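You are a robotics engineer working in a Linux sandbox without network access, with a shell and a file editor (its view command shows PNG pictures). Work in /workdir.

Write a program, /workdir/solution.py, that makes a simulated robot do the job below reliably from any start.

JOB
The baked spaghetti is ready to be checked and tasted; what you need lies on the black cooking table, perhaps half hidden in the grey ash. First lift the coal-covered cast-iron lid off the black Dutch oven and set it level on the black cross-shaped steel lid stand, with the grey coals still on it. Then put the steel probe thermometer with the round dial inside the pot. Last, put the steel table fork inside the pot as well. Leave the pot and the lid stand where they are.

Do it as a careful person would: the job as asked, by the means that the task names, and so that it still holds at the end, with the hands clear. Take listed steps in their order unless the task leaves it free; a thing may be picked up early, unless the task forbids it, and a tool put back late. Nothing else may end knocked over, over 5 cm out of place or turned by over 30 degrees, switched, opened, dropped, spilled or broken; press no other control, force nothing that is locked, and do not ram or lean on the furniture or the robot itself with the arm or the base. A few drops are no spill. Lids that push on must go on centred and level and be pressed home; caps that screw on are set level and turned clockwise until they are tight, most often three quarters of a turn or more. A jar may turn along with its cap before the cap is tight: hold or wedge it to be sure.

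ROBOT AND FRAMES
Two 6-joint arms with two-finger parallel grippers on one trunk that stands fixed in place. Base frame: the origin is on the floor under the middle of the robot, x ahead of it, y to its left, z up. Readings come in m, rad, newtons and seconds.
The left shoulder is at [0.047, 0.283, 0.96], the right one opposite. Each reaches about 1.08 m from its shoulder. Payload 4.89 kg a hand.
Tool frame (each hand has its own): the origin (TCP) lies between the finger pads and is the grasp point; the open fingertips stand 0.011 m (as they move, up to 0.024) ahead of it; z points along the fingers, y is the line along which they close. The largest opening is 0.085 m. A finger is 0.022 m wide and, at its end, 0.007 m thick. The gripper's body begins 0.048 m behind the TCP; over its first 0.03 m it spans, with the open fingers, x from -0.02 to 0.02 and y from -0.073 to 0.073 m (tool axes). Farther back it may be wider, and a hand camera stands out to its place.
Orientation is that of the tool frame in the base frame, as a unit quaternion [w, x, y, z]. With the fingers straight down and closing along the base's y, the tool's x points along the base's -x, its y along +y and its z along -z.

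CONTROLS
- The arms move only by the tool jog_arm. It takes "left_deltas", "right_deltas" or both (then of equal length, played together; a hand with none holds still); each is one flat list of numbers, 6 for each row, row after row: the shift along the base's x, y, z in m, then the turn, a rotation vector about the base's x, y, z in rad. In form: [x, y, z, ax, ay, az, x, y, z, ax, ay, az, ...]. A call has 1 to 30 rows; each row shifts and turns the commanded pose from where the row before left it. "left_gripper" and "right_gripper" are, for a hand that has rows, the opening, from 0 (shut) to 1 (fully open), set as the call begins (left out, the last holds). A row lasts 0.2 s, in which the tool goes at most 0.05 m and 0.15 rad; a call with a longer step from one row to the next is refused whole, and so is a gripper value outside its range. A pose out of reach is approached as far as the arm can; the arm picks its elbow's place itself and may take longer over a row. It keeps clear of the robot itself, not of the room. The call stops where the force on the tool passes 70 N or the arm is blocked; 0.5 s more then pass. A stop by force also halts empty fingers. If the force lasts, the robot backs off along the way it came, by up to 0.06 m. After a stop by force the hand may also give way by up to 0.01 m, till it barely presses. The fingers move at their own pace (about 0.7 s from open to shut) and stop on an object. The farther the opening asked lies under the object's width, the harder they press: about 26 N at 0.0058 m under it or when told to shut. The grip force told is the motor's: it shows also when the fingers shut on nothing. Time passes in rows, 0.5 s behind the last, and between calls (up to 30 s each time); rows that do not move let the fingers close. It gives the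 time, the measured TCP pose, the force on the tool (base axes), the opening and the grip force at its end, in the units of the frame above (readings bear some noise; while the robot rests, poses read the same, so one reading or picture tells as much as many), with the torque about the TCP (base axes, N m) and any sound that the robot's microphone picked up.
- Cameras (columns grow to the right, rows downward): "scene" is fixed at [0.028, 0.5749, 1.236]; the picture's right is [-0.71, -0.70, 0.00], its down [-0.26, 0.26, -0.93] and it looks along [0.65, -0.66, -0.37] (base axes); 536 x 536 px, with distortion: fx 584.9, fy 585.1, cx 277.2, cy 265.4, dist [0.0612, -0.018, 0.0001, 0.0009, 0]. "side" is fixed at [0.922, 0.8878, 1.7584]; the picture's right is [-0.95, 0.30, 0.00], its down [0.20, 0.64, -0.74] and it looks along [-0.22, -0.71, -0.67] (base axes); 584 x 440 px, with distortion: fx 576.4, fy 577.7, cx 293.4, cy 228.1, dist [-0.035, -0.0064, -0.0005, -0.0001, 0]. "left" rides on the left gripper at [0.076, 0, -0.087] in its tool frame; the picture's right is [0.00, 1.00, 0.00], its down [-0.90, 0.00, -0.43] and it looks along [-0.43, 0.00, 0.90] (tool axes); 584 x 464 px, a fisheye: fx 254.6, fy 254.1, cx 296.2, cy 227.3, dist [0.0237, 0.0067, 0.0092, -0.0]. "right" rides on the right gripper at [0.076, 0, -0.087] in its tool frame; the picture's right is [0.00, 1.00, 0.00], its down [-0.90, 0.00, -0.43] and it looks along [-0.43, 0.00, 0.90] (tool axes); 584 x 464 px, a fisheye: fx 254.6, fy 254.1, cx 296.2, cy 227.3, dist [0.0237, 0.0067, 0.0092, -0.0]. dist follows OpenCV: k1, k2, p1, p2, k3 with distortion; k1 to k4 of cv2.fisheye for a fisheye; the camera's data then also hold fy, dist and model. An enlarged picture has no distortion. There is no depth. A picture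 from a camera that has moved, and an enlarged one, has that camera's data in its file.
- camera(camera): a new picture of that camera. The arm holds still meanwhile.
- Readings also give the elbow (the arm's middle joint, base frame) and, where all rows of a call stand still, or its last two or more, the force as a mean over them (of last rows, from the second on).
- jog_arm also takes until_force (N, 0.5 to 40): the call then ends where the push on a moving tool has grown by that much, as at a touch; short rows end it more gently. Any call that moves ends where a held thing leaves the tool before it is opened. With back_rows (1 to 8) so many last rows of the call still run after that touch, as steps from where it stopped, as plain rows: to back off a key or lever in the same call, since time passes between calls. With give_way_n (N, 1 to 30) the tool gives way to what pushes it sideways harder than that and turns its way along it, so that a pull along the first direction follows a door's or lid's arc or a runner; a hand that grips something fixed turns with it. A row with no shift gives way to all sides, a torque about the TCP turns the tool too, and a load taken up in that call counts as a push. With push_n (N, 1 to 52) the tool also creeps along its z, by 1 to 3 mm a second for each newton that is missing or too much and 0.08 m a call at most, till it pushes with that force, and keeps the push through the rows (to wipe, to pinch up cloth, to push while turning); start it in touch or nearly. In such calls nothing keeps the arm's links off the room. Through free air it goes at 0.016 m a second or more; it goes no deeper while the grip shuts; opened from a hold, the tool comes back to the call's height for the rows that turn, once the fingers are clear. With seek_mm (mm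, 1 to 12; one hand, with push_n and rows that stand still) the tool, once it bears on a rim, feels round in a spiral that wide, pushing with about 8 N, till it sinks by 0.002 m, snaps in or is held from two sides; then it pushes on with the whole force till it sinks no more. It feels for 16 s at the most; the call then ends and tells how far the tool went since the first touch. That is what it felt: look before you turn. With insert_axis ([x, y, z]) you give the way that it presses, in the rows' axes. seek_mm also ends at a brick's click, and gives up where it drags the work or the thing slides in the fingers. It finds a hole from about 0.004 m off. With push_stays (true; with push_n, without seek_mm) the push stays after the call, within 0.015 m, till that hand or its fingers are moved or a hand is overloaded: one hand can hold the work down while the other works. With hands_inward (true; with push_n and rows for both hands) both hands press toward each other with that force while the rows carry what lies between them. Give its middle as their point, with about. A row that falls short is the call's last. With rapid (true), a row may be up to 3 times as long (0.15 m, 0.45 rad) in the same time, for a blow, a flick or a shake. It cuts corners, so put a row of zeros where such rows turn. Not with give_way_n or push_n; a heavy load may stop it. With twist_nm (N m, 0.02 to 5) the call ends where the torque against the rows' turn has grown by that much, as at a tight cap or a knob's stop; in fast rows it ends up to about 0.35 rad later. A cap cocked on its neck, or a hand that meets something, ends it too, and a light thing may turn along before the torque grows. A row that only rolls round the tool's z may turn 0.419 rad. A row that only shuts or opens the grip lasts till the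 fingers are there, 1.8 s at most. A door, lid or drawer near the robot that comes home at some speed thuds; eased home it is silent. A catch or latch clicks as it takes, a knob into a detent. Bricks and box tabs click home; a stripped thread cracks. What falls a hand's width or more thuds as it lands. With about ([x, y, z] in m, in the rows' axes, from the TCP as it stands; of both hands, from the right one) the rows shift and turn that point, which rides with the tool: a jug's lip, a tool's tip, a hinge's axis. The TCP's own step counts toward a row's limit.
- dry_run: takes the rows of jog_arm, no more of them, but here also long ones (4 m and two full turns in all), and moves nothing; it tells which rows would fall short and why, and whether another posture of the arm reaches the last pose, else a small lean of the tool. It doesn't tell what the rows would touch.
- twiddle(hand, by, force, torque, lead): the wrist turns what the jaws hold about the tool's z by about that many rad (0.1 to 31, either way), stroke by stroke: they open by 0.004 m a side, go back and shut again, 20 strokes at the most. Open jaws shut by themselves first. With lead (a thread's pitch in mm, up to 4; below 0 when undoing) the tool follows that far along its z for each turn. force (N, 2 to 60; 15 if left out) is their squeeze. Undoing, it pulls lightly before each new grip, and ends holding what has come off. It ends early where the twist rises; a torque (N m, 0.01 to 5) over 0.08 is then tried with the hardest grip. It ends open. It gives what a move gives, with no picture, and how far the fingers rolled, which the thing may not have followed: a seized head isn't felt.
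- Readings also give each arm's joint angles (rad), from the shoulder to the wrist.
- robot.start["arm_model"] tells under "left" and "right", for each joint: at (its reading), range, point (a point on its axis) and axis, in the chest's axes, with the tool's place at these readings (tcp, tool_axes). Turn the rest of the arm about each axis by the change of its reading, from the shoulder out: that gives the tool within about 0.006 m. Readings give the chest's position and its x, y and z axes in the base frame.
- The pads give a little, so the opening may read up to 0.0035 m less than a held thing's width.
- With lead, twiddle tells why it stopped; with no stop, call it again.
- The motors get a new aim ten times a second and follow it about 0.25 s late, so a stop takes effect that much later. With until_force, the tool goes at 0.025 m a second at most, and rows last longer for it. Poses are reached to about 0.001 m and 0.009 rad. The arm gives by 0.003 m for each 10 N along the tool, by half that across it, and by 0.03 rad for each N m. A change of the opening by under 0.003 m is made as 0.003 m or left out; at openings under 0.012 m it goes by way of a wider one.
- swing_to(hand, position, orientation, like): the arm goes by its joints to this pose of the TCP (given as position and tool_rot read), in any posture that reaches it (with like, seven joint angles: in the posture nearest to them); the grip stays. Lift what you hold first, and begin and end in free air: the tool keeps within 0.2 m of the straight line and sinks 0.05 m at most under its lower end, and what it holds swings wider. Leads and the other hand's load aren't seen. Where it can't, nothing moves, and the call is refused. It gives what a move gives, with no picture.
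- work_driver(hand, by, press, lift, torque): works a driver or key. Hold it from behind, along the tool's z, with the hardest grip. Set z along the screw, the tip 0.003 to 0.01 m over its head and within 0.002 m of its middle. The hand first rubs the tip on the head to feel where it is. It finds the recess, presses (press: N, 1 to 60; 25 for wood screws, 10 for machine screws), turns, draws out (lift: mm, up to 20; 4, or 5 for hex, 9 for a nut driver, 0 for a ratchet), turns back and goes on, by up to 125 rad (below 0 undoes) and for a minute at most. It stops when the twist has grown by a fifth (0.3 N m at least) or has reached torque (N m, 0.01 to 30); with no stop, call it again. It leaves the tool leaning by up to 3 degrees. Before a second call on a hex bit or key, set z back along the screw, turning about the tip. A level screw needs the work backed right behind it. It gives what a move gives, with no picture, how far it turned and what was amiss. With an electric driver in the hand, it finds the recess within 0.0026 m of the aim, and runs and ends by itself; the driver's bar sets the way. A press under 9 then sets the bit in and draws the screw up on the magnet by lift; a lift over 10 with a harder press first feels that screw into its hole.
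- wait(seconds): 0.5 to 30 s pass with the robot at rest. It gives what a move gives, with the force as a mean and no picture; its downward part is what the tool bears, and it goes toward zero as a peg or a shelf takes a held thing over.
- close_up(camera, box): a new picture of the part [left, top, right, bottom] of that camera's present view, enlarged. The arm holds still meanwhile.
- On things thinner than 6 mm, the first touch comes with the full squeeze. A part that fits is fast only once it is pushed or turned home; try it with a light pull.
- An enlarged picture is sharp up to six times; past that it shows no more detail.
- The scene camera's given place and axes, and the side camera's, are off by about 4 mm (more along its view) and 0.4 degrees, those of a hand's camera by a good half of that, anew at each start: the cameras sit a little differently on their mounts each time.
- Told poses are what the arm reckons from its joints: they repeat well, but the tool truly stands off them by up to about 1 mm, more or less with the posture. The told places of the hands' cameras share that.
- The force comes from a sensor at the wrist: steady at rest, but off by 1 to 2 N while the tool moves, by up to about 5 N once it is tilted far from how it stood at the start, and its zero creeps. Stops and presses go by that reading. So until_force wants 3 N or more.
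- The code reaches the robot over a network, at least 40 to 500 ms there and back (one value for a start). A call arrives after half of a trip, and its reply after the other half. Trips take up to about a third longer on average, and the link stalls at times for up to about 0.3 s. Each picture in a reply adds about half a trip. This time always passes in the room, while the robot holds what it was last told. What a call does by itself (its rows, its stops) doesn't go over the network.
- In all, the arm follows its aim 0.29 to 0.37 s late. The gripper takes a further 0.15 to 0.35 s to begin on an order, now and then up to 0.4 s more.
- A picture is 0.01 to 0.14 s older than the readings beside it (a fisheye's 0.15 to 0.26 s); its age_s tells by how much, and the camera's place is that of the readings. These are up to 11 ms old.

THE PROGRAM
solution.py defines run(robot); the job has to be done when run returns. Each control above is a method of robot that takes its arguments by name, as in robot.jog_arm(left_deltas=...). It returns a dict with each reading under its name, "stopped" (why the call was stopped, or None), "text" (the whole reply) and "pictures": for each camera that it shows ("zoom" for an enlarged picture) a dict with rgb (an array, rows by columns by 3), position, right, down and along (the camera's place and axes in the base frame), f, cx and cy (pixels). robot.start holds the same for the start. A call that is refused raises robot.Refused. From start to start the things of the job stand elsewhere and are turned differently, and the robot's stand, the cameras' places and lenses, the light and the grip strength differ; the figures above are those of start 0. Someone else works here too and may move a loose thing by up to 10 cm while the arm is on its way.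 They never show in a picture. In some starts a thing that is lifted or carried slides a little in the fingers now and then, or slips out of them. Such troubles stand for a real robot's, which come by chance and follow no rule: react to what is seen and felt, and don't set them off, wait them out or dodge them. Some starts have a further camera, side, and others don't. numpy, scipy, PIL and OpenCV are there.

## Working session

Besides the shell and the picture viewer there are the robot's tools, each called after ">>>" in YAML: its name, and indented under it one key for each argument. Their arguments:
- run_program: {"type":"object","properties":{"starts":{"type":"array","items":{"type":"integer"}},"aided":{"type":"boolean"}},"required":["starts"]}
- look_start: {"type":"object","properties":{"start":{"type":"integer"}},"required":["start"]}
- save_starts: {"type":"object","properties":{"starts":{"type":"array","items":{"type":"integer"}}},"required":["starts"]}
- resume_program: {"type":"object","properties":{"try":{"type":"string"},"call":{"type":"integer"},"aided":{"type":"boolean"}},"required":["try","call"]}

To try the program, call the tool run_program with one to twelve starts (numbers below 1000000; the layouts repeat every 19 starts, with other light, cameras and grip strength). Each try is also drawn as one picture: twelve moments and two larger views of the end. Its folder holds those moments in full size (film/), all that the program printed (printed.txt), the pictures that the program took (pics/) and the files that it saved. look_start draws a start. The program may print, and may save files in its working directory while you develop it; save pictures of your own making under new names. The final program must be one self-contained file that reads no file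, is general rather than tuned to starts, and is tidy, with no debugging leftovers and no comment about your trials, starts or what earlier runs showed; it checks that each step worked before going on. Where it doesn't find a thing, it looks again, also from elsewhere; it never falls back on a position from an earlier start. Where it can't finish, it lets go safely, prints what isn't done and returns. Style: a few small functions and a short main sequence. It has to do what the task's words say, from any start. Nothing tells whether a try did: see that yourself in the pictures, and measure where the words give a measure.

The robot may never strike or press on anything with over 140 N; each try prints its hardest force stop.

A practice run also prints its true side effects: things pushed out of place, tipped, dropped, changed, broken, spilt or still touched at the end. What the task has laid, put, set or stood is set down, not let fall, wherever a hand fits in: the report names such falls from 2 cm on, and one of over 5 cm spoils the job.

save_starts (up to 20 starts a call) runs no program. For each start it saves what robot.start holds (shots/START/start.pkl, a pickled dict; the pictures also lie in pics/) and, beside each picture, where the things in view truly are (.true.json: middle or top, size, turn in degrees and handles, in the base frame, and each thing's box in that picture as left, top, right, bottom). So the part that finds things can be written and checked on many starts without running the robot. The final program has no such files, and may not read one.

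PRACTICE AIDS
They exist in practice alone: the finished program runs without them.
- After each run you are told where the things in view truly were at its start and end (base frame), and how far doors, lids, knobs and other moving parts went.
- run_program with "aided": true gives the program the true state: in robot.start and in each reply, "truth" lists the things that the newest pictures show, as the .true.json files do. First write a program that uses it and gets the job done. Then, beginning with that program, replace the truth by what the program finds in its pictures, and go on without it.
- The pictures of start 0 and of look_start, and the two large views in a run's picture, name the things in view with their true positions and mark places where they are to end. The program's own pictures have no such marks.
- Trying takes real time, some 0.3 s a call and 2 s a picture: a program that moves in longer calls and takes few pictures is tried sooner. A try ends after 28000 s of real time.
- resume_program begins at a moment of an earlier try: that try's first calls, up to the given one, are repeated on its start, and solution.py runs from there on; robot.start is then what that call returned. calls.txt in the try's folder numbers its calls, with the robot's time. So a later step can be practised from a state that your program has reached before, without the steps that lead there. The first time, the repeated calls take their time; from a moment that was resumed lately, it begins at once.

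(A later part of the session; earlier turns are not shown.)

```bash
cd /workdir && cat mk.sh && wc -l src/*.py && cat src/a_head.py src/b_geom.py src/c_see.py
```

```text
cat src/a_head.py src/b_geom.py src/c_see.py src/d_arm.py src/e_things.py src/f_job.py > clean.py
if [ "$1" = clean ]; then cp clean.py solution.py; else cat clean.py src/z_dev.py > solution.py; fi
   45 src/a_head.py
   72 src/b_geom.py
  168 src/c_see.py
  148 src/d_arm.py
  195 src/e_things.py
  266 src/f_job.py
   71 src/z_dev.py
  965 total
"""Hook the Dutch oven's lid onto its stand, then lay the thermometer and the fork in the pot.

The lid is too heavy for a pinch, so it rides on the lower finger of an open, nearly level hand.
Things are found by fitting their outlines to pictures from the hand cameras.
Lengths are in metres, angles in radians; a pose is a 4 x 4 matrix in the base frame.
"""
from collections import namedtuple
from itertools import product

import cv2
import numpy as np
from scipy.spatial.transform import Rotation

UP = np.array([0.0, 0.0, 1.0])
DEG = np.pi / 180
ATTEMPTS = 6

CAMERA = np.array([0.076, 0.0, -0.087])  # in the tool frame
HAND_BALLS = np.array([[0, 0.052, -0.07], [0, -0.052, -0.07], [0, 0.05, -0.04], [0, -0.05, -0.04],
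                       [-0.045, 0, -0.085], CAMERA])
FULL_OPENING = 0.085
HOOK_DEPTH = 0.043    # from the fingertip to the notch behind the pad
HOOK_SIDE = 0.036     # from the hand's axis to a bar that lies on the open finger

TABLE_HEIGHT = 0.7
TABLE_DEPTH = 0.42
BAR_ON_POT = 0.187    # the lid's handle bar over the table
BAR_ON_STAND = 0.085
LID_RADIUS = 0.169
LID_WEIGHT = 36.0     # newtons
POT_RIM = 0.141
POT_INSIDE = 0.152
POT_OUTSIDE = 0.19    # with lugs and bail
FOOD_LEVEL = 0.095
VIEW_LEVEL = 1.12     # a camera this high has its hand clear of the pot and the railing


class Setback(Exception):
    """An attempt went wrong; the step can be tried again."""


class Unfinished(Exception):
    """A step cannot be done."""


# ---------------------------------------------------------------- geometry

def level(heading):
    return np.stack([np.cos(heading), np.sin(heading), np.zeros_like(heading)], -1)


def bearing(vector):
    return np.arctan2(vector[..., 1], vector[..., 0])


def span(vector):
    return np.hypot(vector[..., 0], vector[..., 1])


def dot(a, b):
    return (a * b).sum(-1)


def unit(vector):
    return vector / np.linalg.norm(vector, axis=-1, keepdims=True)


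def tool_pose(place, heading=0.0, tilt=0.0, roll=0.0):
    """Fingers down, then tilted toward the heading and rolled about their own axis."""
    pose = np.eye(4)
    pose[:3, :3] = Rotation.from_euler('ZYZ', [heading, np.pi - tilt, roll]).as_matrix()
    pose[:3, 3] = place
    return pose


def shifted(pose, shift):
    pose = pose.copy()
    pose[:3, 3] += shift
    return pose


def level_with(pose, other):
    return shifted(pose, (other[2, 3] - pose[2, 3]) * UP)


def between(start, end, shares):
    """Poses on the straight way from start to end."""
    turn = Rotation.from_matrix(end[:3, :3] @ start[:3, :3].T).as_rotvec()
    poses = np.tile(start, (len(shares), 1, 1))
    poses[:, :3, :3] = Rotation.from_rotvec(np.outer(shares, turn)).as_matrix() @ start[:3, :3]
    poses[:, :3, 3] += np.outer(shares, end[:3, 3] - start[:3, 3])
    return poses


def through(*poses):
    return np.concatenate([between(a, b, np.linspace(0, 1, 9)) for a, b in zip(poses, poses[1:])])


def post(top, radius):
    """Obstacles are upright rings (middle of the top, inner radius, outer radius); a post has no hole."""
    return top, -np.inf, radius


TABLE = post(TABLE_HEIGHT * UP, np.inf)


def clearance(points, radii, rings):
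    """The least gap between balls and rings."""
    least = np.inf
    for top, inner, outer in rings:
        out, above = span(points - top), (points - top)[..., 2]
        beside = np.maximum(inner - out, out - outer)
        gap = np.where((beside > 0) & (above > 0), np.hypot(beside, above), np.maximum(beside, above))
        least = min(least, (gap - radii).min())
    return least


# ---------------------------------------------------------------- outlines
# An outline is a list of parts. A part holds pairs of points, the first of which looks lighter than the
# second; they lie that gap to either side of the thing's edge, as seen from the eye.

def flanks(line, radii, eye, gap):
    """The two edges of a light rod."""
    across = unit(np.cross(np.gradient(line, axis=0) / radii, (line - eye) / radii))
    normal = unit(across / radii)
    inward = np.minimum(gap, dot(radii * across, normal))[:, None]
    return [line + side * (radii * across + np.stack([-inward * normal, gap * normal])) for side in (1, -1)]


def versus(points, *shifts):
    return np.hstack([np.stack([points, points + shift]) for shift in shifts])


def halves(parts):
    return [half for part in parts for half in np.array_split(part, 2, 1)]


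def dark(parts):
    return [part[::-1] for part in parts]


def pads_outline(eye, gap):
    """The light side faces of the open pads, on a hand that points down."""
    edges = [(np.linspace([-0.011, 0.0425, 0.022], [-0.011, 0.0425, -0.007], 6), [-0.7, 0.7, 0]),
             (np.linspace([-0.011, 0.044, 0.0265], [-0.011, 0.048, 0.0265], 6), [-0.4, 0, -0.9])]
    return [[1, side, 1] * (edge + np.multiply.outer([[gap], [-gap]], normal))
            for side in (1, -1) for edge, normal in edges]


def ash_outline(eye, gap):
    """The light ash inside the lid's dark rim."""
    spokes = level(np.arange(0, 360, 10) * DEG)
    return np.split(np.stack([0.135 * spokes - 0.033 * UP, 0.162 * spokes - 0.022 * UP]), 6, 1)


def handle_outline(eye, gap):
    """The lid's dark arch and the three legs that stand up round it."""
    arc = level(np.linspace(15, 165, 15) * DEG)[:, [0, 2, 1]]
    arch = np.sign(arc) * np.abs(arc) ** 0.9 * [0.0345, 0, 0.05] - 0.0485 * UP
    legs = [0.085 * level(angle * DEG) - np.outer([0.025, 0.015, 0.005], UP) for angle in (90, 210, 330)]
    return dark(halves(flanks(arch, 0.0047, eye, gap)) + [np.hstack(flanks(leg, 0.0083, eye, gap)) for leg in legs])


def stand_outline(eye, gap):
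    arms = [np.outer(np.linspace(0.025, 0.1, 6), level(angle * DEG)) + 0.025 * UP for angle in (0, 90, 180, 270)]
    return dark([flank for arm in arms for flank in flanks(arm, np.array([0.0025, 0.0025, 0.013]), eye, max(gap, 0.004))])


def thermometer_outline(eye, gap):
    """The stem slopes down to the table from the dial, whose top flat mirrors the sky."""
    stem = np.linspace([-0.038, 0, 0.022], [0.064, 0, 0.002], 8)
    flat = np.linspace([-0.057, -0.011, 0.0515], [-0.057, 0.011, 0.0515], 3)
    tip = versus(stem[-1:], [0.009 + gap, 0, 0], [0.025, 0, 0])
    dial = [versus(flat, [side * 0.01, 0, 0], [side * 0.03, 0, 0]) for side in (1, -1)]
    return [np.hstack(flanks(stem[1::2], 0.0016, eye, 0.007)), tip, *dial, *halves(flanks(stem, 0.0016, eye, gap))]


def shaft(first, last, count, eye, gap):
    """A stretch of the fork's flat shaft."""
    line = np.linspace([first, 0, 0.006], [last, 0, 0.006], count)
    widths = np.interp(line[:, 0], [-0.056, 0.014, 0.036], [0.0052, 0.0025, 0.01])
    return flanks(line, np.outer(widths, [1, 1, 0.2]), eye, gap)


def haft_outline(eye, gap):
    """The end of the fork's handle, which may be all that shows beside the lid."""
    tip = np.array([[gap - 0.095, 0, 0.006]])
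    ends = [versus(tip, [-2 * gap - 0.002, 0, 0]), versus(tip, [-0.012, 0, 0], [-0.025, 0, 0])]
    ends += [versus(tip, [0, side * 0.011, 0], [0, side * 0.02, 0]) for side in (1, -1)]
    return [np.hstack(shaft(-0.091, -0.044, 4, eye, 0.006)), *ends, *halves(shaft(-0.091, -0.036, 8, eye, gap))]


def fork_outline(eye, gap):
    tines = [np.array([[0.082, y, 0.014], [0.092, y, 0.018]]) for y in (-0.01, -0.0033, 0.0033, 0.01)]
    edges = np.hstack([flank for tine in tines for flank in flanks(tine, 0.0012, eye, min(gap, 0.002))])
    return haft_outline(eye, gap) + shaft(-0.025, 0.035, 6, eye, gap) + halves([edges])


# ---------------------------------------------------------------- fitting outlines to pictures

Fit = namedtuple('Fit', 'score place heading')


class View:
    """An enlarged, distortion-free picture that tells the brightness at points of the room."""

    def __init__(self, picture, shift):
        self.eye = picture['position'] + shift
        lens = np.array([[picture['f'], 0, picture['cx']], [0, picture['f'], picture['cy']], [0, 0, 1]])
        self.matrix = lens @ [picture['right'], picture['down'], picture['along']]
        self.focal = picture['f']
        self.grey = picture['rgb'].mean(2, dtype=np.float32) + 8
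        self.hidden = np.zeros_like(self.grey)

    def hide(self, top, radius, height):
        """Leave out what an upright cylinder covers."""
        ring = top + radius * level(np.arange(0, 360, 10) * DEG)
        seen = (np.vstack([ring, ring - height * UP]) - self.eye) @ self.matrix.T
        seen = seen[seen[:, 2] > 0.02]
        if len(seen):
            cv2.fillConvexPoly(self.hidden, cv2.convexHull(np.int32(seen[:, :2] / seen[:, 2:])), np.nan)

    def sampler(self, centre, blur):
        """A function that gives the log brightness at each offset from each place, NaN where unseen."""
        sigma = max(0.5, blur * self.focal / np.linalg.norm(centre - self.eye))
        image = np.log(cv2.GaussianBlur(self.grey, (0, 0), sigma)) + self.hidden

        def brightness(places, offsets):
            places, offsets = np.float32(self.matrix @ (places - self.eye).T), np.float32(self.matrix @ offsets.T)
            u, v, w = places[:, None] + offsets[:, :, None]
            return cv2.remap(image, u / w, v / w, cv2.INTER_LINEAR, borderValue=np.nan)
        return brightness


def agreement(samplers, outlines, places):
    """How well all parts of an outline are seen at each place: 0 is chance, 1 a perfect fit."""
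    total, seen = 0.03, 0.1  # a part that no view shows counts as a poor match
    for brightness, parts in zip(samplers, outlines):
        sizes = [part.shape[1] for part in parts]
        shares = np.float32(np.eye(len(parts)) / sizes).repeat(sizes, 1)
        light, shade = np.hstack(parts)
        contrast = np.tanh(3 * (brightness(places, light) - brightness(places, shade)))
        known = np.isfinite(contrast)
        total, seen = total + shares @ np.where(known, contrast, 0), seen + shares @ known
    return 1 - np.sqrt(np.mean((1 - total / seen) ** 2, 0))


def spread(centre, reach, step):
    return centre + step * np.arange(-round(reach / step), round(reach / step) + 1)


def scan(views, outline, centre, reach, heading, swing, step, gap):
    """The best fit for each heading and each patch of a box. The outline's first part picks the places to try."""
    grid = np.stack(np.meshgrid(*(spread(c, r, step) for c, r in zip(centre, reach))), -1).reshape(-1, 3)
    samplers = [view.sampler(centre, gap / 2) for view in views]
    for turn in spread(heading, swing, 20 * step):
        spin = Rotation.from_euler('z', turn).as_matrix()
        outlines = [[part @ spin.T for part in outline((view.eye - centre) @ spin, gap)] for view in views]
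        for patch in np.array_split(grid, 1 + len(grid) // 10000):
            likely = patch[np.argsort(agreement(samplers, [parts[:1] for parts in outlines], patch))[-800:]]
            scores = agreement(samplers, outlines, likely)
            yield Fit(scores.max(), likely[scores.argmax()], turn)


def distinct(fits, apart):
    """The fits, best first, without those that lie near a better one."""
    kept = []
    for found in sorted(fits, key=lambda found: -found.score):
        if all(np.linalg.norm(found.place - better.place) > apart for better in kept):
            kept.append(found)
    return kept


def fit(views, outline, centre, reach, heading=0.0, swing=np.pi, step=0.004, finest=0.001):
    """Search a box of places and a range of headings, coarsely first; the best fits, best first."""
    gap = step
    fits = distinct(scan(views, outline, centre, reach, heading, swing, step, gap), 0.02)[:12]
    while step > finest:
        step /= 2
        gap, reach, swing = min(gap, max(step, 0.0015)), np.minimum(reach, 4 * step), min(swing, 40 * step)
        fits = distinct([finer for _, place, turn in fits
                         for finer in scan(views, outline, place, reach, turn, swing, step, gap)], 0.02)
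    return fits
```

```bash
cd /workdir && cat src/d_arm.py src/e_things.py
```

```text
# ---------------------------------------------------------------- arms

class Arm:
    """One arm with its hand camera. It keeps a trail since its last swing, so that it can back out."""

    BALLS = (12, 6, 4, 4)  # along the forearm and the three wrist links
    RADII = np.repeat((0.06, 0.045, 0.045, 0.042), BALLS)[:, None]

    def __init__(self, robot, side):
        self.robot, self.side = robot, side
        model = robot.start['arm_model'][side]
        point, axis = np.array(model['point']), np.array(model['axis'])
        self.base = point[0] + robot.start['chest position']
        self.mirror = np.array([1.0, axis[0, 2], 1.0])
        self.upper = np.linalg.norm(np.cross(point[3] - point[1], axis[1]))
        self.fore = np.linalg.norm(np.cross(point[4] - point[3], axis[1]))
        self.offset = abs((point[5] - point[0]) @ axis[1])
        self.neck = np.linalg.norm(np.cross(point[6] - point[5], axis[6]))
        self.hand = abs((model['tcp'] - point[5]) @ axis[6])
        self.limits = np.array(model['range'])
        self.rest = tool_pose([0.42, np.copysign(0.5, self.base[1]), 1.22])
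        self.read(robot.start)
        self.aim, self.opening, self.trail = self.pose, FULL_OPENING, []
        self.lens = robot.start['pictures'][side]
        self.lens_axes = [self.lens['right'], self.lens['down'], self.lens['along']] @ self.pose[:3, :3]
        self.lens_shift = np.zeros(3)

    def read(self, reply):
        """Take over a reply's readings; tell why the call was stopped, if it was."""
        self.pose = np.eye(4)
        self.pose[:3, :3] = Rotation.from_quat(np.roll(reply[self.side + '_tool_rot'], -1)).as_matrix()
        self.pose[:3, 3] = reply[self.side + '_position']
        self.load = -reply[self.side + '_force'][2]
        self.gap = reply[self.side + '_finger_gap']
        return reply.get('stopped')

    def posture(self, poses):
        """Joint angles for the poses, the reach left over, and points along forearm and wrist."""
        place, x, z = self.mirror * np.array([poses[:, :3, 3] - self.base, poses[:, :3, 0], poses[:, :3, 2]])
        wrist = place - self.hand * z
        q1 = bearing(wrist) - np.arcsin(np.minimum(1, self.offset / span(wrist)))
        out, inward = level(q1), level(q1 + np.pi / 2)
        pitch = np.arctan2(dot(z, out), z[:, 2]) - np.pi / 2
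        neck = np.sin(pitch)[:, None] * out + np.cos(pitch)[:, None] * UP
        knee = wrist - self.neck * neck
        reach = np.hypot(dot(knee, out), knee[:, 2])
        q4 = np.arccos(np.clip((reach ** 2 - self.upper ** 2 - self.fore ** 2) / (2 * self.upper * self.fore), -1, 1))
        q2 = np.arctan2(dot(knee, out), knee[:, 2]) - np.arctan2(np.sin(q4), self.upper / self.fore + np.cos(q4))
        lowest = self.limits[4].mean() - np.pi
        q5 = (q2 + q4 + np.pi / 2 - pitch - lowest) % (2 * np.pi) + lowest
        q6 = np.arccos(np.clip(dot(z, inward), -1, 1))
        q7 = np.arctan2(dot(np.cross(x, neck), z), -dot(x, neck))
        elbow = self.upper * (np.sin(q2)[:, None] * out + np.cos(q2)[:, None] * UP)
        cuff = knee - (self.offset - 0.007) * inward
        links = [(elbow, cuff + 0.02 * (cuff - elbow)), (cuff, knee), (knee - 0.02 * neck, wrist), (wrist, wrist + 0.14 * z)]
        points = np.concatenate([np.linspace(a, b, count) for (a, b), count in zip(links, self.BALLS)])
        joints = np.stack([q1, q2, 0 * q1, q4, q5, q6, q7], 1)
        return joints, self.upper + self.fore - reach.max(), points * self.mirror + self.base

    def margin(self, poses, rings):
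        """How safe a way is: the least of spare reach, spare joint range and the links' clearance."""
        joints, spare, points = self.posture(poses)
        if np.abs(np.diff(joints, axis=0)).max(initial=0) > np.pi:
            return -1.0
        free = np.minimum(joints - self.limits[:, 0], self.limits[:, 1] - joints)[:, [0, 1, 4, 5, 6]].min()
        return min(2 * spare, 0.2 * free, clearance(points, self.RADII, rings + [TABLE]))

    def jog(self, rows, **options):
        return self.read(self.robot.jog_arm(**{self.side + '_deltas': rows.ravel().tolist()}, **options))

    def move(self, goal, speed=0.1, **options):
        """Go straight to a pose, easing in and out; False if the arm was stopped or fell short."""
        self.trail.append((self.aim, self.opening))
        turn = Rotation.from_matrix(goal[:3, :3] @ self.aim[:3, :3].T).as_rotvec()
        shift = goal[:3, 3] - self.aim[:3, 3]
        count = int(np.pi / 2 * max(np.linalg.norm(shift), 0.3 * np.linalg.norm(turn)) / (0.2 * speed)) + 1
        shares = -np.diff(np.cos(np.linspace(0, np.pi, count + 1))) / 2
        rows = np.outer([*shares, 0, 0], [*shift, *turn])
        for first in range(0, len(rows), 30):
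            stopped = self.jog(rows[first:first + 30], **options)
            if stopped:
                break
        arrived = not stopped and np.linalg.norm((goal - self.pose)[:3, 3]) < 0.02
        self.aim = goal if arrived else self.pose
        return arrived

    def go(self, *goals, **options):
        for goal in goals:
            if not self.move(goal, **options):
                raise Setback(f'the {self.side} arm was stopped on its way')

    def grip(self, opening):
        if opening != self.opening:
            self.trail.append((self.aim, self.opening))
            self.opening = opening
            self.jog(np.zeros((8, 6)), **{self.side + '_gripper': opening / FULL_OPENING})

    def holds(self):
        return self.opening == 0 and self.gap > 0.001

    def swing(self, goal):
        """Go through free air to a pose, ending in the posture that the plans assume."""
        turn = np.roll(Rotation.from_matrix(goal[:3, :3]).as_quat(), 1).tolist()
        like = self.posture(goal[None])[0][0].tolist()
        try:
            stopped = self.read(self.robot.swing_to(hand=self.side, position=goal[:3, 3].tolist(), orientation=turn, like=like))
            self.aim = self.pose if stopped else goal
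        except self.robot.Refused:
            self.move(goal, speed=0.15)
        self.trail = []

    def rise(self, height):
        self.move(shifted(self.aim, height * UP))
        self.trail = []

    def back_out(self):
        """Undo the moves since the last swing, which also puts back what the hand carries."""
        if self.opening == 0 and not self.holds():
            self.grip(0.03)
            self.rise(max(0.0, TABLE_HEIGHT + 0.28 - self.aim[2, 3]))
        for pose, opening in self.trail[::-1]:
            self.move(pose, speed=0.04)
            self.grip(opening)
        self.trail = []

    def park(self):
        if self.aim is not self.rest:
            self.swing(self.rest)

    def view(self, target, radius):
        """An enlarged picture of the ball round a point."""
        self.read(self.robot.wait(seconds=0.5))
        ray = self.lens_axes @ ((target - self.pose[:3, 3]) @ self.pose[:3, :3] - CAMERA)
        middle = [self.lens['cx'], self.lens['cy']] + self.lens['f'] * np.arctan2(span(ray), ray[2]) * level(bearing(ray))[:2]
        half = self.lens['f'] * np.arctan(radius / np.linalg.norm(ray))
        box = np.clip([middle - half, middle + half], 0, self.lens['rgb'].shape[1::-1]).astype(int).ravel().tolist()
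        picture = self.robot.close_up(camera=self.side, box=box)['pictures']['zoom']
        return View(picture, self.pose[:3, :3] @ self.lens_shift)

    def calibrate(self):
        """Correct the camera's place on its mount by where it sees the finger pads."""
        self.park()
        tcp = self.pose[:3, 3]
        pads = fit([self.view(tcp, 0.07)], pads_outline, tcp, [0.009] * 3, swing=0, step=0.001, finest=0.00025)[0]
        if pads.score > 0.6:
            self.lens_shift = (tcp - pads.place) @ self.pose[:3, :3]


# ---------------------------------------------------------------- things

class Thing:
    """Place and heading tell where a thing was last seen, views in which pictures, and steady that it had not moved."""

    place, heading, views, steady = None, 0.0, [], False
    height, symmetry = TABLE_HEIGHT, 1

    def __init__(self, room):
        self.room = room

    def match(self, views, centre, reach, outline=None):
        """Two views never agree exactly, so with two the height is left free."""
        box = [reach, reach, 0.008 * (len(views) > 1)]
        return fit(views, outline or self.outline, centre, box, swing=np.pi / self.symmetry)

    def take(self, found):
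        self.place, self.heading = np.array([*found.place[:2], self.height]), found.heading


class Lid(Thing):
    """Its place is the middle of the handle bar."""

    name, sure, size = 'lid', 0.65, 0.08
    height = TABLE_HEIGHT + BAR_ON_POT
    outline = staticmethod(handle_outline)

    def match(self, views, centre, reach):
        middles = fit(views, ash_outline, centre, [reach, reach, 0.064], swing=0, step=0.008, finest=0.004)
        if len(views) == 1:
            return middles
        return fit(views, handle_outline, middles[0].place, [0.015] * 3, step=0.003, finest=0.0005)

    def take(self, found):
        self.height = found.place[2]
        super().take(found)

    def rings(self):
        return [post(self.place - 0.008 * UP, LID_RADIUS)]


class Stand(Thing):
    name, sure, symmetry = 'lid stand', 0.62, 4
    outline = staticmethod(stand_outline)

    def rings(self):
        spots = product(np.linspace(0.015, 0.1, 7), self.heading + np.arange(4) * np.pi / 2)
        return [post(self.place + out * level(angle) + 0.037 * UP, 0.005) for out, angle in spots]


class Utensil(Thing):
    """A long thing whose place is on the table under its middle.

    Its body is a row of posts (along, radius, height). It is pinched at the point hold (along, height), which
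    then lies that depth ahead of the TCP, with one of the hand's leans and rolls.
    """

    def footing(self, place, heading):
        return place + np.outer(self.body[:, 0], level(heading))

    def rings(self):
        feet = self.footing(self.place, self.heading)
        return [post(foot + height * UP, radius) for foot, (_, radius, height) in zip(feet, self.body)]

    def grasp(self, place, heading, lean, roll):
        pose = tool_pose(place + self.hold[0] * level(heading) + self.hold[1] * UP, heading, lean, roll)
        return shifted(pose, -self.depth * pose[:3, 2])


class Thermometer(Utensil):
    """It is pinched by the faces of its dial, above the stem."""

    name, sure, size = 'thermometer', 0.8, 0.11
    outline = staticmethod(thermometer_outline)
    body = np.linspace([-0.06, 0.03, 0.052], [0.064, 0.008, 0.008], 7)
    hold, depth, opening, berth = (-0.063, 0.026), 0.032, 0.05, 0.14
    leans, rolls = [-11 * DEG], [-np.pi / 2, np.pi / 2]


class Fork(Utensil):
    """It is pinched near the handle's end, where the fingers may reach down past the table's edge."""

    name, sure, size = 'fork', 0.7, 0.11
    outline = staticmethod(haft_outline)
    body = np.vstack([[-0.082, 0.025, 0.012], np.linspace([-0.07, 0.008, 0.012], [0.09, 0.014, 0.022], 8)])
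    hold, depth, opening, berth = (-0.082, 0.006), 0.011, 0.04, 0.165
    leans, rolls = np.array([0, 12, -12, 20, 28, -24]) * DEG, [0, np.pi]

    def match(self, views, centre, reach):
        fits = super().match(views, centre, reach, fork_outline)
        if self.room.lid_is_off():
            fits += [haft for haft in super().match(views, centre, reach)
                     if span(haft.place + 0.085 * level(haft.heading) - self.room.lid.place) < LID_RADIUS]
        return distinct(fits, 0.02)


# ---------------------------------------------------------------- finding things

OVERVIEWS = [((0.82, 0.23), (0.82, -0.23)), ((0.75, 0.42), (0.75, 0.0), (0.75, -0.42)), ((0.95, 0.15), (0.95, -0.3))]


class Room:
    """The arms, and what is known of the things on the table."""

    def __init__(self, robot):
        self.arms = [Arm(robot, 'left'), Arm(robot, 'right')]
        self.lid, self.stand, self.thermometer, self.fork = Lid(self), Stand(self), Thermometer(self), Fork(self)
        self.pot, self.overviews = None, {}

    def locate_pot(self):
        """The pot stands under the lid, which can lie no lower than its seat."""
        self.pot = np.array([*self.lid.place[:2], TABLE_HEIGHT])
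        self.lid.place[2] = max(self.lid.place[2], TABLE_HEIGHT + BAR_ON_POT)

    def lid_is_off(self):
        return span(self.lid.place - self.pot) > LID_RADIUS

    def on_table(self, place):
        return self.pot is None or abs(place[0] - self.pot[0]) < TABLE_DEPTH - POT_INSIDE

    def rings(self, *things):
        """The pot and the things as obstacles."""
        wall = self.pot + POT_RIM * UP, POT_INSIDE, POT_OUTSIDE
        return [wall] + [ring for thing in things for ring in thing.rings()]

    def bring(self, arm, pose):
        """Swing one arm to a pose, with the other out of its way."""
        for other in self.arms:
            if other is not arm:
                other.park()
        arm.swing(pose)

    def look(self, target, radius, height, turn=0.0):
        """A picture from that height over the target, by the nearer hand, as steep as its reach allows."""
        arm = min(self.arms, key=lambda arm: span(target - arm.base))
        heading = bearing(target - arm.base) + turn
        for tilt in np.array([26, 32, 38, 44, 50]) * DEG:
            pose = tool_pose(target, heading, tilt - 8 * DEG)
            pose = shifted(pose, height * (UP - np.tan(tilt) * level(heading)) - pose[:3, :3] @ CAMERA)
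            if arm.margin(pose[None], []) > 0.02:
                break
        self.bring(arm, pose)
        return arm.view(target, radius)

    def masked(self, views, thing):
        """The views without the pot and the lid, which may hide the other things."""
        for view in views if thing is not self.lid else []:
            view.hide(self.pot + POT_RIM * UP, POT_OUTSIDE - 0.015, POT_RIM)
            view.hide(self.lid.place - 0.02 * UP, LID_RADIUS + 0.003, 0.03)
        return views


def guesses(room, thing):
    """Where to look for a thing: where it was, then at its likeliest places in one overview after another."""
    if thing.place is not None:
        yield thing.place
        room.overviews.clear()
    for spots in OVERVIEWS:
        fits = []
        for spot in spots:
            if spot not in room.overviews:
                room.overviews[spot] = room.look(np.array([*spot, TABLE_HEIGHT + 0.05]), 0.4, 0.54)
            fits += thing.match(room.masked([room.overviews[spot]], thing), np.array([*spot, thing.height]), 0.38)
        yield from [found.place for found in distinct(fits, 0.08) if room.on_table(found.place)][:3]


def find(room, thing):
    """Look at each guess from two sides. A match that is only fair counts once other guesses have proved worse."""
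    best = Fit(0.0, None, None)
    height = max(0.33, VIEW_LEVEL - thing.height)
    for number, guess in enumerate(guesses(room, thing)):
        views = room.masked([room.look(guess, 0.18, height, turn * DEG) for turn in (-50, 50)], thing)
        found = thing.match(views, guess, 0.1)[0]
        if found.score > best.score:
            best, thing.views = found, views
        if best.score > thing.sure - 0.025 * min(number, 5):
            thing.steady = thing.place is not None and span(best.place - thing.place) < 0.008
            return thing.take(best)
    raise Unfinished(f'the {thing.name} was not found')


def look_again(room, arm, thing, *lookouts):
    """From just before the thing, make sure that it is still there, and sharpen its place."""
    for pose in lookouts:
        arm.go(pose)
        near = room.masked([arm.view(thing.place, thing.size)], thing)
        seen = fit(near, thing.outline, thing.place, [0.016, 0.016, 0], thing.heading, 0.12, step=0.002)[0]
        if seen.score > 0.55 and span(seen.place - thing.place) < 0.008:
            if thing is room.lid:
                seen = fit(thing.views + near, thing.outline, thing.place, [0.006] * 3, thing.heading, 0.06, 0.001, 0.0005)[0]
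            return thing.take(seen)
    if not thing.steady:
        raise Setback(f'the {thing.name} is not seen where it was')
```

```bash
cd /workdir && cat src/f_job.py src/z_dev.py
```

```text
# ---------------------------------------------------------------- the lid

def hook_pose(bar, heading, roll, tilt, depth=HOOK_DEPTH, drop=0.0):
    """The open hand with its lower finger that deep under the bar and that far below it."""
    pose = tool_pose(bar, heading, tilt, roll)
    over = np.cos(tilt) * level(heading) + np.sin(tilt) * UP
    return shifted(pose, (HOOK_SIDE - drop) * over + (depth - 0.011) * pose[:3, 2])


def hook_way(bar, heading, roll, tilt):
    """From beside the handle to the finger lying deep under it; steep at first, to pass the coals."""
    stages = [(48 * DEG, -0.008, 0.004), (53 * DEG, 0.028, 0.004), (tilt, HOOK_DEPTH + 0.001, 0.0035)]
    return [hook_pose(bar, heading, roll, *stage) for stage in stages]


def carry_way(bar, heading, roll, tilt, goal, turn):
    """From over the pot to just over the goal, keeping clear of the pot's lugs on the way down."""
    away = (goal - bar) * [1, 1, 0]
    beside = goal + away * max(0, (LID_RADIUS + POT_OUTSIDE + 0.012) / span(away) - 1)
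    lifted = bar + 0.062 * UP
    across = np.array([*beside[:2], lifted[2]])
    places = [lifted, (lifted + across) / 2, across, beside + 0.025 * UP, goal + 0.025 * UP]
    return [hook_pose(place, heading + share * turn, roll, tilt) for place, share in zip(places, (0, 0.5, 1, 1, 1))]


def lid_margin(arm, way, roll, rings):
    poses = through(*way)
    bars = poses[:, :3, 3] + poses[:, :3, :3] @ [0, -np.sign(roll) * HOOK_SIDE, 0.011 - HOOK_DEPTH]
    return arm.margin(poses, rings + [post(bars - 0.02 * UP, LID_RADIUS), post(bars - 0.008 * UP, 0.15)])


def plan_lid(room, goal):
    """Choose the arm, the side of the handle, the hand's roll and tilt, and the lid's turn on the way."""
    best, choice = -0.01, None
    bar, rings = room.lid.place, room.rings(room.thermometer, room.fork)
    quarters = (-np.pi / 2, np.pi / 2)
    for arm, side, roll, tilt in product(room.arms, quarters, quarters, np.array([66, 63, 60]) * DEG):
        heading = room.lid.heading + side
        way_in = hook_way(bar, heading, roll, tilt)
        at_pot = min(0.03, lid_margin(arm, [shifted(way_in[0], 0.13 * UP)] + way_in, roll, rings))
        for turn in sorted(np.arange(-140, 141, 5) * DEG, key=abs):
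            cost = 0.005 * abs(turn) + 0.06 * (66 * DEG - tilt)
            if at_pot - cost <= best:
                break
            way = way_in[-1:] + carry_way(bar, heading, roll, tilt, goal, turn) + hook_way(goal, heading + turn, roll, tilt)[::-1]
            worth = min(at_pot, lid_margin(arm, way, roll, rings)) - cost
            if worth > best:
                best, choice = worth, (arm, side, roll, tilt, turn)
    if choice is None:
        raise Unfinished('neither arm can carry the lid to the stand')
    return choice


def set_lid_down(arm, goal, hook, unloaded):
    """Lower the lid till the finger is free of its weight, then draw the finger out."""
    for sink in np.arange(-0.0075, 0.016, 0.0025):
        arm.go(hook_pose(goal - sink * UP, *hook), speed=0.015)
        if arm.load - unloaded < 5:
            break
    else:
        raise Setback('the stand does not bear the lid')
    arm.go(*hook_way(goal - sink * UP, *hook)[::-1], speed=0.025, until_force=15)
    arm.move(shifted(arm.aim, -0.03 * arm.aim[:3, 2]), until_force=10)
    arm.rise(0.21)


def move_lid(room, lid):
    find(room, room.stand)
    goal = room.stand.place + [-0.012, 0, BAR_ON_STAND]  # a little short, to clear the table's back plate
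    arm, side, roll, tilt, turn = plan_lid(room, goal)
    entry = hook_way(lid.place, lid.heading + side, roll, tilt)[0]
    room.bring(arm, shifted(entry, 0.13 * UP))
    arm.grip(FULL_OPENING)
    lookout = shifted(entry, 0.01 * UP - 0.04 * entry[:3, 2])
    look_again(room, arm, lid, lookout, shifted(lookout, 0.04 * UP))
    room.locate_pot()
    arm.go(*hook_way(lid.place, lid.heading + side, roll, tilt), speed=0.025, until_force=20)
    unloaded = arm.load
    if arm.move(shifted(arm.aim, 0.012 * arm.aim[:3, 2]), speed=0.004, until_force=8):
        raise Setback('the handle was not felt behind the finger pad')
    for number, pose in enumerate(carry_way(lid.place, lid.heading + side, roll, tilt, goal, turn)):
        arm.go(pose, speed=0.08 if number else 0.03)
        if abs(arm.load - unloaded - LID_WEIGHT) > LID_WEIGHT / 2:
            raise Setback('the lid does not hang freely on the finger')
    set_lid_down(arm, goal, (lid.heading + side + turn, roll, tilt), unloaded)
    lid.take(Fit(1.0, goal, lid.heading + turn))
    find(room, lid)
    if span(lid.place - room.stand.place) > 0.05 or abs(lid.place[2] - goal[2]) > 0.012:
        raise Unfinished('the lid does not lie level on the stand')


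# ---------------------------------------------------------------- thermometer and fork

Pickup = namedtuple('Pickup', 'cost arm grip way')
Rest = namedtuple('Rest', 'cost place heading')


def hand_margin(arm, way, rings):
    poses = through(*way)
    points = poses[:, None, :3, 3] + HAND_BALLS @ poses[:, :3, :3].transpose(0, 2, 1)
    return min(arm.margin(poses, rings), clearance(points, 0.025, rings + [TABLE]))


def lift_way(grasp, slide):
    """From the grasp just off the table, along the slide, and up to clear the pot's rim."""
    return [shifted(grasp, shift) for shift in (0.006 * UP, slide + 0.006 * UP, slide + (POT_RIM + 0.045) * UP)]


def slides(room, thing):
    """The level shifts that bring a thing out from under the lid and past the stand, with their costs, best first.

    A good one is short and ends away from the table's edge, where a thing that slips would be lost.
    """
    feet, radii = thing.footing(thing.place, thing.heading), thing.body[:, 1]
    overhead, in_the_way = room.rings(room.lid), room.rings(room.stand)
    gap = min(0.005, clearance(feet, radii, in_the_way) - 0.002)
    free = []
    for angle in np.arange(0, 360, 10) * DEG:
        for slide in np.outer(np.arange(0, 0.25, 0.01), level(angle)):
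            if clearance(feet + slide, radii, in_the_way) < gap:
                break
            if clearance(feet + slide, radii, overhead) > 0.012:
                outward = abs(thing.place + slide - room.stand.place)[0] - thing.berth
                free.append((0.6 * max(outward, 0) + 0.05 * np.abs(slide).sum(), slide))
    return sorted(free, key=lambda pair: pair[0])


def pickups(room, thing):
    """Each arm and grip that can take a thing up, with its best way from the grasp to the height of the carry."""
    rings, choices = room.rings(room.lid), slides(room, thing)
    for arm, lean, roll in product(room.arms, thing.leans, thing.rolls):
        grasp = thing.grasp(thing.place, thing.heading, lean, roll)
        gap = min(0.008, hand_margin(arm, [grasp, grasp], rings) - 0.002)
        if gap < -0.02:
            continue
        for cost, slide in choices:
            if hand_margin(arm, lift_way(grasp, slide), rings) > gap:
                cost += 0.02 * abs(lean - thing.leans[0]) + 0.001 * abs(roll) - gap
                yield Pickup(cost, arm, (lean, roll), lift_way(grasp, slide))
                break


def rests(room, thing, taken):
    """The ways for a thing to lie on the food, clear of the pot's wall and of what is taken."""
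    for out, angle, turn in product((0.035, 0.06, 0.085), np.arange(0, 360, 30) * DEG, np.arange(-150, 151, 15) * DEG):
        place, heading = room.pot + out * level(angle) + FOOD_LEVEL * UP, thing.heading + turn
        gap = clearance(thing.footing(place, heading), thing.body[:, 1], room.rings() + taken)
        if gap > -0.012:
            yield Rest(0.003 * abs(turn) + max(0, 0.022 - gap), place, heading)


def plan_thing(room, thing, taken):
    """The pickup and the rest that go best together, given the hand's clearance on the way between them."""
    least, choice = 0.1, None
    pairs = product(pickups(room, thing), rests(room, thing, taken))
    for pickup, rest in sorted(pairs, key=lambda pair: pair[0].cost + pair[1].cost):
        if pickup.cost + rest.cost >= least:
            break
        high, down = pickup.way[-1], thing.grasp(rest.place, rest.heading, *pickup.grip)
        gap = hand_margin(pickup.arm, [high, level_with(down, high), down], room.rings(room.lid) + taken)
        cost = pickup.cost + rest.cost + max(0, 0.018 - gap)
        if gap > -0.012 and cost < least:
            least, choice = cost, (pickup, rest)
    if choice is None:
        raise Unfinished(f'neither arm can bring the {thing.name} to the pot')
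    return choice


def taken_in_pot(room, thing):
    """The fork keeps off the thermometer; the thermometer leaves room for the fork and for the hand that brings it."""
    if thing is room.fork:
        return room.thermometer.rings()
    _, rest = plan_thing(room, room.fork, [])
    feet = room.fork.footing(rest.place, rest.heading) + 0.02 * UP
    return [post(feet[0], 0.06)] + [post(foot, 0.014) for foot in feet]


def pinch(arm, thing, grasp):
    """Feel down to the thing and close on it. Where the table is in the way, the fingertips stay just over it."""
    arm.go(shifted(grasp, 0.08 * UP), shifted(grasp, 0.03 * UP), until_force=6)
    if not arm.move(grasp, speed=0.01, until_force=5):
        if arm.pose[2, 3] > grasp[2, 3] + 0.012:
            raise Setback(f'the fingers met something over the {thing.name}')
        arm.go(shifted(arm.aim, 0.002 * UP))
    arm.grip(0)
    if not arm.holds():
        raise Setback(f'the fingers missed the {thing.name}')


def carry(arm, thing, *poses):
    """Take the held thing through the poses. Its place follows, to be looked at first if it slips out."""
    for pose in poses:
        start = arm.pose
        arrived = arm.move(pose, speed=0.07)
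        thing.place = thing.place + (arm.pose - start)[:3, 3] * [1, 1, 0]
        if not (arrived and arm.holds()):
            raise Setback(f'the {thing.name} ' + ('met something' if arm.holds() else 'slipped out of the fingers'))


def lay_down(arm, thing, down):
    """Lower a thing till it touches the food, let go, and make sure that it stays behind."""
    if arm.move(shifted(down, 0.02 * UP), speed=0.025, until_force=5):
        arm.move(shifted(down, -0.03 * UP), speed=0.008, until_force=3)
    if arm.holds() and arm.pose[2, 3] > down[2, 3] + 0.035:
        raise Setback(f'the {thing.name} met something over the food')
    arm.grip(0.03)
    arm.rise(0.2)
    arm.grip(0)
    if arm.holds():
        raise Setback(f'the {thing.name} stuck to the fingers')
    arm.grip(FULL_OPENING)
    arm.trail = []


def put_in_pot(room, thing):
    (_, arm, grip, way), rest = plan_thing(room, thing, taken_in_pot(room, thing))
    grasp, down = thing.grasp(thing.place, thing.heading, *grip), thing.grasp(rest.place, rest.heading, *grip)
    room.bring(arm, shifted(grasp, 0.24 * UP))
    arm.grip(thing.opening)
    behind = shifted(grasp, 0.15 * (UP - level(thing.heading)))  # seen from here, the steel mirrors the sky, not the hand
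    look_again(room, arm, thing, shifted(grasp, 0.08 * UP), behind)
    pinch(arm, thing, thing.grasp(thing.place, thing.heading, *grip))
    just_off = shifted(arm.aim, 0.006 * UP)
    slid = shifted(just_off, (way[1] - way[0])[:3, 3])
    carry(arm, thing, just_off, slid, way[2], level_with(down, way[2]))
    lay_down(arm, thing, down)
    thing.place, thing.heading = rest.place, rest.heading


# ---------------------------------------------------------------- the job

def persist(step, room, thing):
    """Try a step a few times. After a setback, back out and look for the thing anew."""
    for _ in range(ATTEMPTS):
        try:
            return step(room, thing)
        except Setback as setback:
            print(f'Trying again, as {setback}.')
            for arm in room.arms:
                arm.back_out()
            find(room, thing)
    raise Unfinished(f'every attempt at the {thing.name} failed')


def run(robot):
    room = Room(robot)
    steps = [(move_lid, room.lid, 'lid on its stand'),
             (put_in_pot, room.thermometer, 'thermometer in the pot'),
             (put_in_pot, room.fork, 'fork in the pot')]
    try:
        for arm in room.arms:
            arm.calibrate()
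        find(room, room.lid)
        room.locate_pot()
        find(room, room.thermometer)
        find(room, room.fork)
        while steps:
            step, thing, outcome = steps[0]
            persist(step, room, thing)
            print('Done:', outcome)
            steps.pop(0)
    except (Unfinished, robot.Refused) as trouble:
        print(f'Not done: {", ".join(outcome for *_, outcome in steps)} ({trouble})')
    for arm in room.arms:
        arm.back_out()
        arm.park()


# ================================================================ development wrapper
import pickle, time as _time
np.set_printoptions(precision=3, suppress=True, linewidth=220)
LOG, TRACE, TRUTH = [], open('trace.txt', 'w'), {}
NAMES = {'lid': 'dutch oven lid', 'lid stand': 'lid stand top', 'thermometer': 'probe thermometer', 'fork': 'fork'}
TAG = ['start']
def note(*a): print(*a, file=TRACE, flush=True)
class Spy:
    def __init__(self, robot): self._r = robot; self.start = robot.start; self.Refused = robot.Refused; self.take(robot.start)
    def take(self, reply):
        for t in reply.get('truth') or []:
            old = TRUTH.get(t['name'])
            if old and t['name'] in NAMES.values() and not TAG[0].startswith('carry'):
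                d = np.subtract(t.get('centre', t.get('top')), old.get('centre', old.get('top')))
                if np.linalg.norm(d) > 0.004: note('   MOVED', t['name'], d, 'to', t.get('centre'), 'yaw', t['yaw'], 'tilt', t.get('tilt'))
            TRUTH[t['name']] = t
    def __getattr__(self, name):
        def call(**kw):
            try: reply = getattr(self._r, name)(**kw)
            except self.Refused as e: note('REFUSED', name, str(e)[:150]); raise
            self.take(reply)
            side = kw.get('hand') or kw.get('camera') or ('left' if 'left_deltas' in kw else 'right')
            if name == 'close_up':
                c = dict(reply['pictures']['zoom']); c['rgb'] = cv2.imencode('.png', c['rgb'])[1]; c['side'] = side
                arm = ROOM[0].arms[side == 'right']; c['shift'] = arm.pose[:3, :3] @ arm.lens_shift; c['pose'] = arm.pose
                LOG.append((TAG[0], c, list(TRUTH.values())))
            elif name != 'wait':
                note('%5.1f' % reply['time_s'], name[:5], side[0], np.array(reply[side + '_position']), 'f', np.array(reply[side + '_force']).round(1), 'g', reply[side + '_finger_gap'], (reply['stopped'] or '')[20:90])
                L = [t for t in reply.get('truth') or [] if t['name'] == 'dutch oven lid']
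                if L and name == 'jog_arm':
                    R = Rotation.from_quat(np.roll(reply[side + '_tool_rot'], -1)).as_matrix()
                    b = (np.array(L[0]['handles'][0]) - reply[side + '_position']) @ R * 1000
                    if np.linalg.norm(b) < 60: note('   BAR', b.round(1), 'tilt', L[0].get('tilt'), 'tq', reply[side + '_wrist_torque'])
            return reply
        return call
def told(thing):
    t = TRUTH.get(NAMES[thing.name])
    if not t: return None
    if thing.name == 'lid': return np.array(t['handles'][0]), t['yaw'] * DEG
    if thing.name == 'lid stand': return np.array([*t['top'][:2], 0.7]), (t['yaw'] + 45) * DEG
    return np.array([*t['centre'][:2], 0.7]), t['yaw'] * DEG
def report(what, thing):
    t = told(thing); period = np.pi / 2 if thing.name == 'lid stand' else 2 * np.pi
    note('##', what, thing.name, thing.place, '%.0f' % (thing.heading / DEG), 'ERR %s %.1f' % (((thing.place - t[0]) * 1000).round(1), ((thing.heading - t[1] + period / 2) % period - period / 2) / DEG) if t else '')
def wrap_fn(name, before=None, after=None):
    inner = globals()[name]
    def outer(*a, **k):
        if before: before(*a)
        r = inner(*a, **k)
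        if after: after(r, *a)
        return r
    globals()[name] = outer
def tag(t): TAG[0] = t
wrap_fn('find', lambda room, thing: tag('find ' + thing.name), lambda r, room, thing: report('found', thing))
wrap_fn('look_again', lambda room, arm, thing, *a: tag('near ' + thing.name), lambda r, room, arm, thing, *a: (report('again', thing), tag('carry')))
wrap_fn('fit', after=lambda r, views, outline, *a: note('   fit', len(views), outline.__name__[:-8], ' | '.join('%.2f %s %.0f' % (f.score, f.place, f.heading / DEG) for f in r[:3])))
wrap_fn('plan_lid', after=lambda r, *a: note('## plan lid', r[0].side, np.degrees(r[1:])))
wrap_fn('plan_thing', after=lambda r, room, thing, *a: note('## plan', thing.name, r[0].arm.side, np.degrees(r[0].grip), (r[0].way[1] - r[0].way[0])[:2, 3], r[1].place - room.pot, '%.0f' % (r[1].heading / DEG)))
wrap_fn('lay_down', after=lambda r, arm, thing, down: (tag('laid ' + thing.name), arm.view(np.array([*ROOM[0].pot[:2], 0.8]), 0.17), tag('carry')))
ROOM = []
_Room, _run = Room, run
def Room(robot):
    ROOM.append(_Room(robot)); return ROOM[0]
def run(robot):
    t = _time.process_time()
    try: _run(Spy(robot))
    finally:
        note('cpu %.0f' % (_time.process_time() - t))
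        pickle.dump(LOG, open('log.pkl', 'wb'))
```

```bash
cd /workdir && cat t20.py; cat sub.py; cat rep.sh; ls; ls runs | tail -20
```

```text
from see import *
import pickle,multiprocessing as mp,glob
P=pickle.load(open('forkpairs.pkl','rb'))
def clip(v,q):
    v.grey=np.maximum(v.grey,np.percentile(v.grey,q)); return v
def one(i):
    name,cs,T,g,off=P[i]; p,h=told(T,'fork'); out=[]
    if name.endswith('97') and g[1]<0: g=np.array([.8,-.45,.7])
    for q in(0,30,40,50):
        vs=[clip(mask(V(c),T),q) for c in cs]
        for o in [fork_outline]+[haft_outline]*off:
          for f in fit(vs,o,g,[.1,.1,.008])[:3]:
            al=[fit([v],o,f.place,[.004,.004,0],f.heading,.04,step=.001,finest=.0005)[0].score for v in vs]
            out.append(((off,o.__name__,q),name,span(f.place-p)<.008 and abs(wrap(f.heading-h))<.2,f.score,span(f.place-p),max(al),np.mean(al)))
    return out
def over(d):
    out=[]
    for name,L in logs(d):
        C=[(c,T) for tag,c,T in L if tag=='find lid' and c['position'][2]>1.2][:2]
        T=[T for tag,c,T in L if tag=='near lid'][0]; p,h=told(T,'fork')
        for q in(0,30,40,50):
            fits=[]
            for c,_ in C:
                fits+=fit([clip(mask(V(c),T),q)],fork_outline,np.array([.82,np.copysign(.23,c['position'][1]),.7]),[.38,.38,0])
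            fits=[f for f in distinct(fits,.08) if abs(f.place[0]-T['dutch oven']['centre'][0])<TABLE_DEPTH-POT_INSIDE]
            t=[i for i,f in enumerate(fits) if span(f.place-p)<.05]
            out.append((q,t[0] if t else 9,fits[t[0]].score-max(f.score for i,f in enumerate(fits) if i!=t[0]) if t else -1))
        for tag,c,T in L:
            if tag=='near fork':
                p,h=told(T,'fork')
                out.append(('near',[fit([clip(mask(V(c),T),q)],haft_outline,p,[.016,.016,0],h,.12,step=.002)[0].score for q in(0,30,40,50)],name))
    return out
if __name__=='__main__':
    with mp.Pool(2) as M:
        R=sum(M.map(one,range(len(P))),[])
        O_=sum(M.map(over,[d.split('/')[-1] for d in sorted(glob.glob('runs/02[7-9]_*'))]),[])
    for k in sorted({r[0] for r in R}):
      for j,nm in((3,'joint'),(5,'max  '),(6,'mean ')):
        t=np.sort([r[j] for r in R if r[0]==k and r[2]]); F=sorted([(r[j],r[4]) for r in R if r[0]==k and not r[2]])[::-1]
        print(k,nm,len(t),t[:3],'med %.2f'%np.median(t),'false',np.array(F[:3]).T.round(2).tolist())
    for q in(0,30,40,50): print(q,np.bincount([r[1] for r in O_ if r[0]==q]),np.sort([r[2] for r in O_ if r[0]==q])[:8])
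    N=np.array([r[1] for r in O_ if r[0]=='near']); N=N[N[:,0]>.55]; print(np.sort(N,0)[:5].T)
def sub(f,a,b):
    f='/workdir/src/'+f; s=open(f).read(); assert s.count(a)==1,(f,a,s.count(a)); open(f,'w').write(s.replace(a,b))
# usage: sh rep.sh 027  -> short report of each start
for d in runs/$1_start*; do echo "== ${d#runs/}"; grep -E '^## (found|again)|fit [23] [^a]|fit 1 (handle|haft|thermometer [0-9.]* [^|]*$)|REFUSED|MOVED|hand\)' $d/trace.txt | python3 -c "
import sys,re
o=[]
for l in sys.stdin:
    l=l.strip()
    if l.startswith('fit'): o.append(l.split()[2][:2]+l.split()[1]+':'+l.split()[3][1:])
    elif l.startswith('##'): o.append('['+' '.join(l.split('ERR')[1].replace('[','').replace(']','').split())+']' if 'ERR' in l else '[?]')
    elif 'changed by as much' in l: o.append('T'+re.search(r'\[(.*?)\]',l).group(1).split()[2][1:])
    else: o.append('\n   '+l[:170]+'\n')
print(' '.join(o))"; done
base.py
clean.py
conv.py
data.py
dev.py
e1.py
e10.py
e11.py
e12.py
e13.py
e14.py
e2.py
e3.py
e4.py
e5.py
e6.py
e7.py
e8.py
e9.py
forkpairs.pkl
kin.py
mk.sh
mont.py
moved.py
old
ortho.py
pics
plan2.py
pot.py
rep.sh
runs
see.py
shots
solution.py
src
start0
sub.py
summ.py
t1.py
t10.py
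t11.py
t12.py
t13.py
t14.py
t15.py
t16.py
t17.pkl
t17.py
t17b.py
t18.py
t19.py
t2.py
t20.py
t3.py
t4.py
t5.py
t6.py
t7.py
t8.py
t9.py
trace.txt
v
v.png
029_start99
030_start97
031_start97
032_start101
032_start102
032_start108
032_start97
032_start98
032_start99
old_start0
old_start1
old_start10
old_start11
old_start2
old_start3
old_start4
old_start5
old_start6
old_start7
old_start8
```

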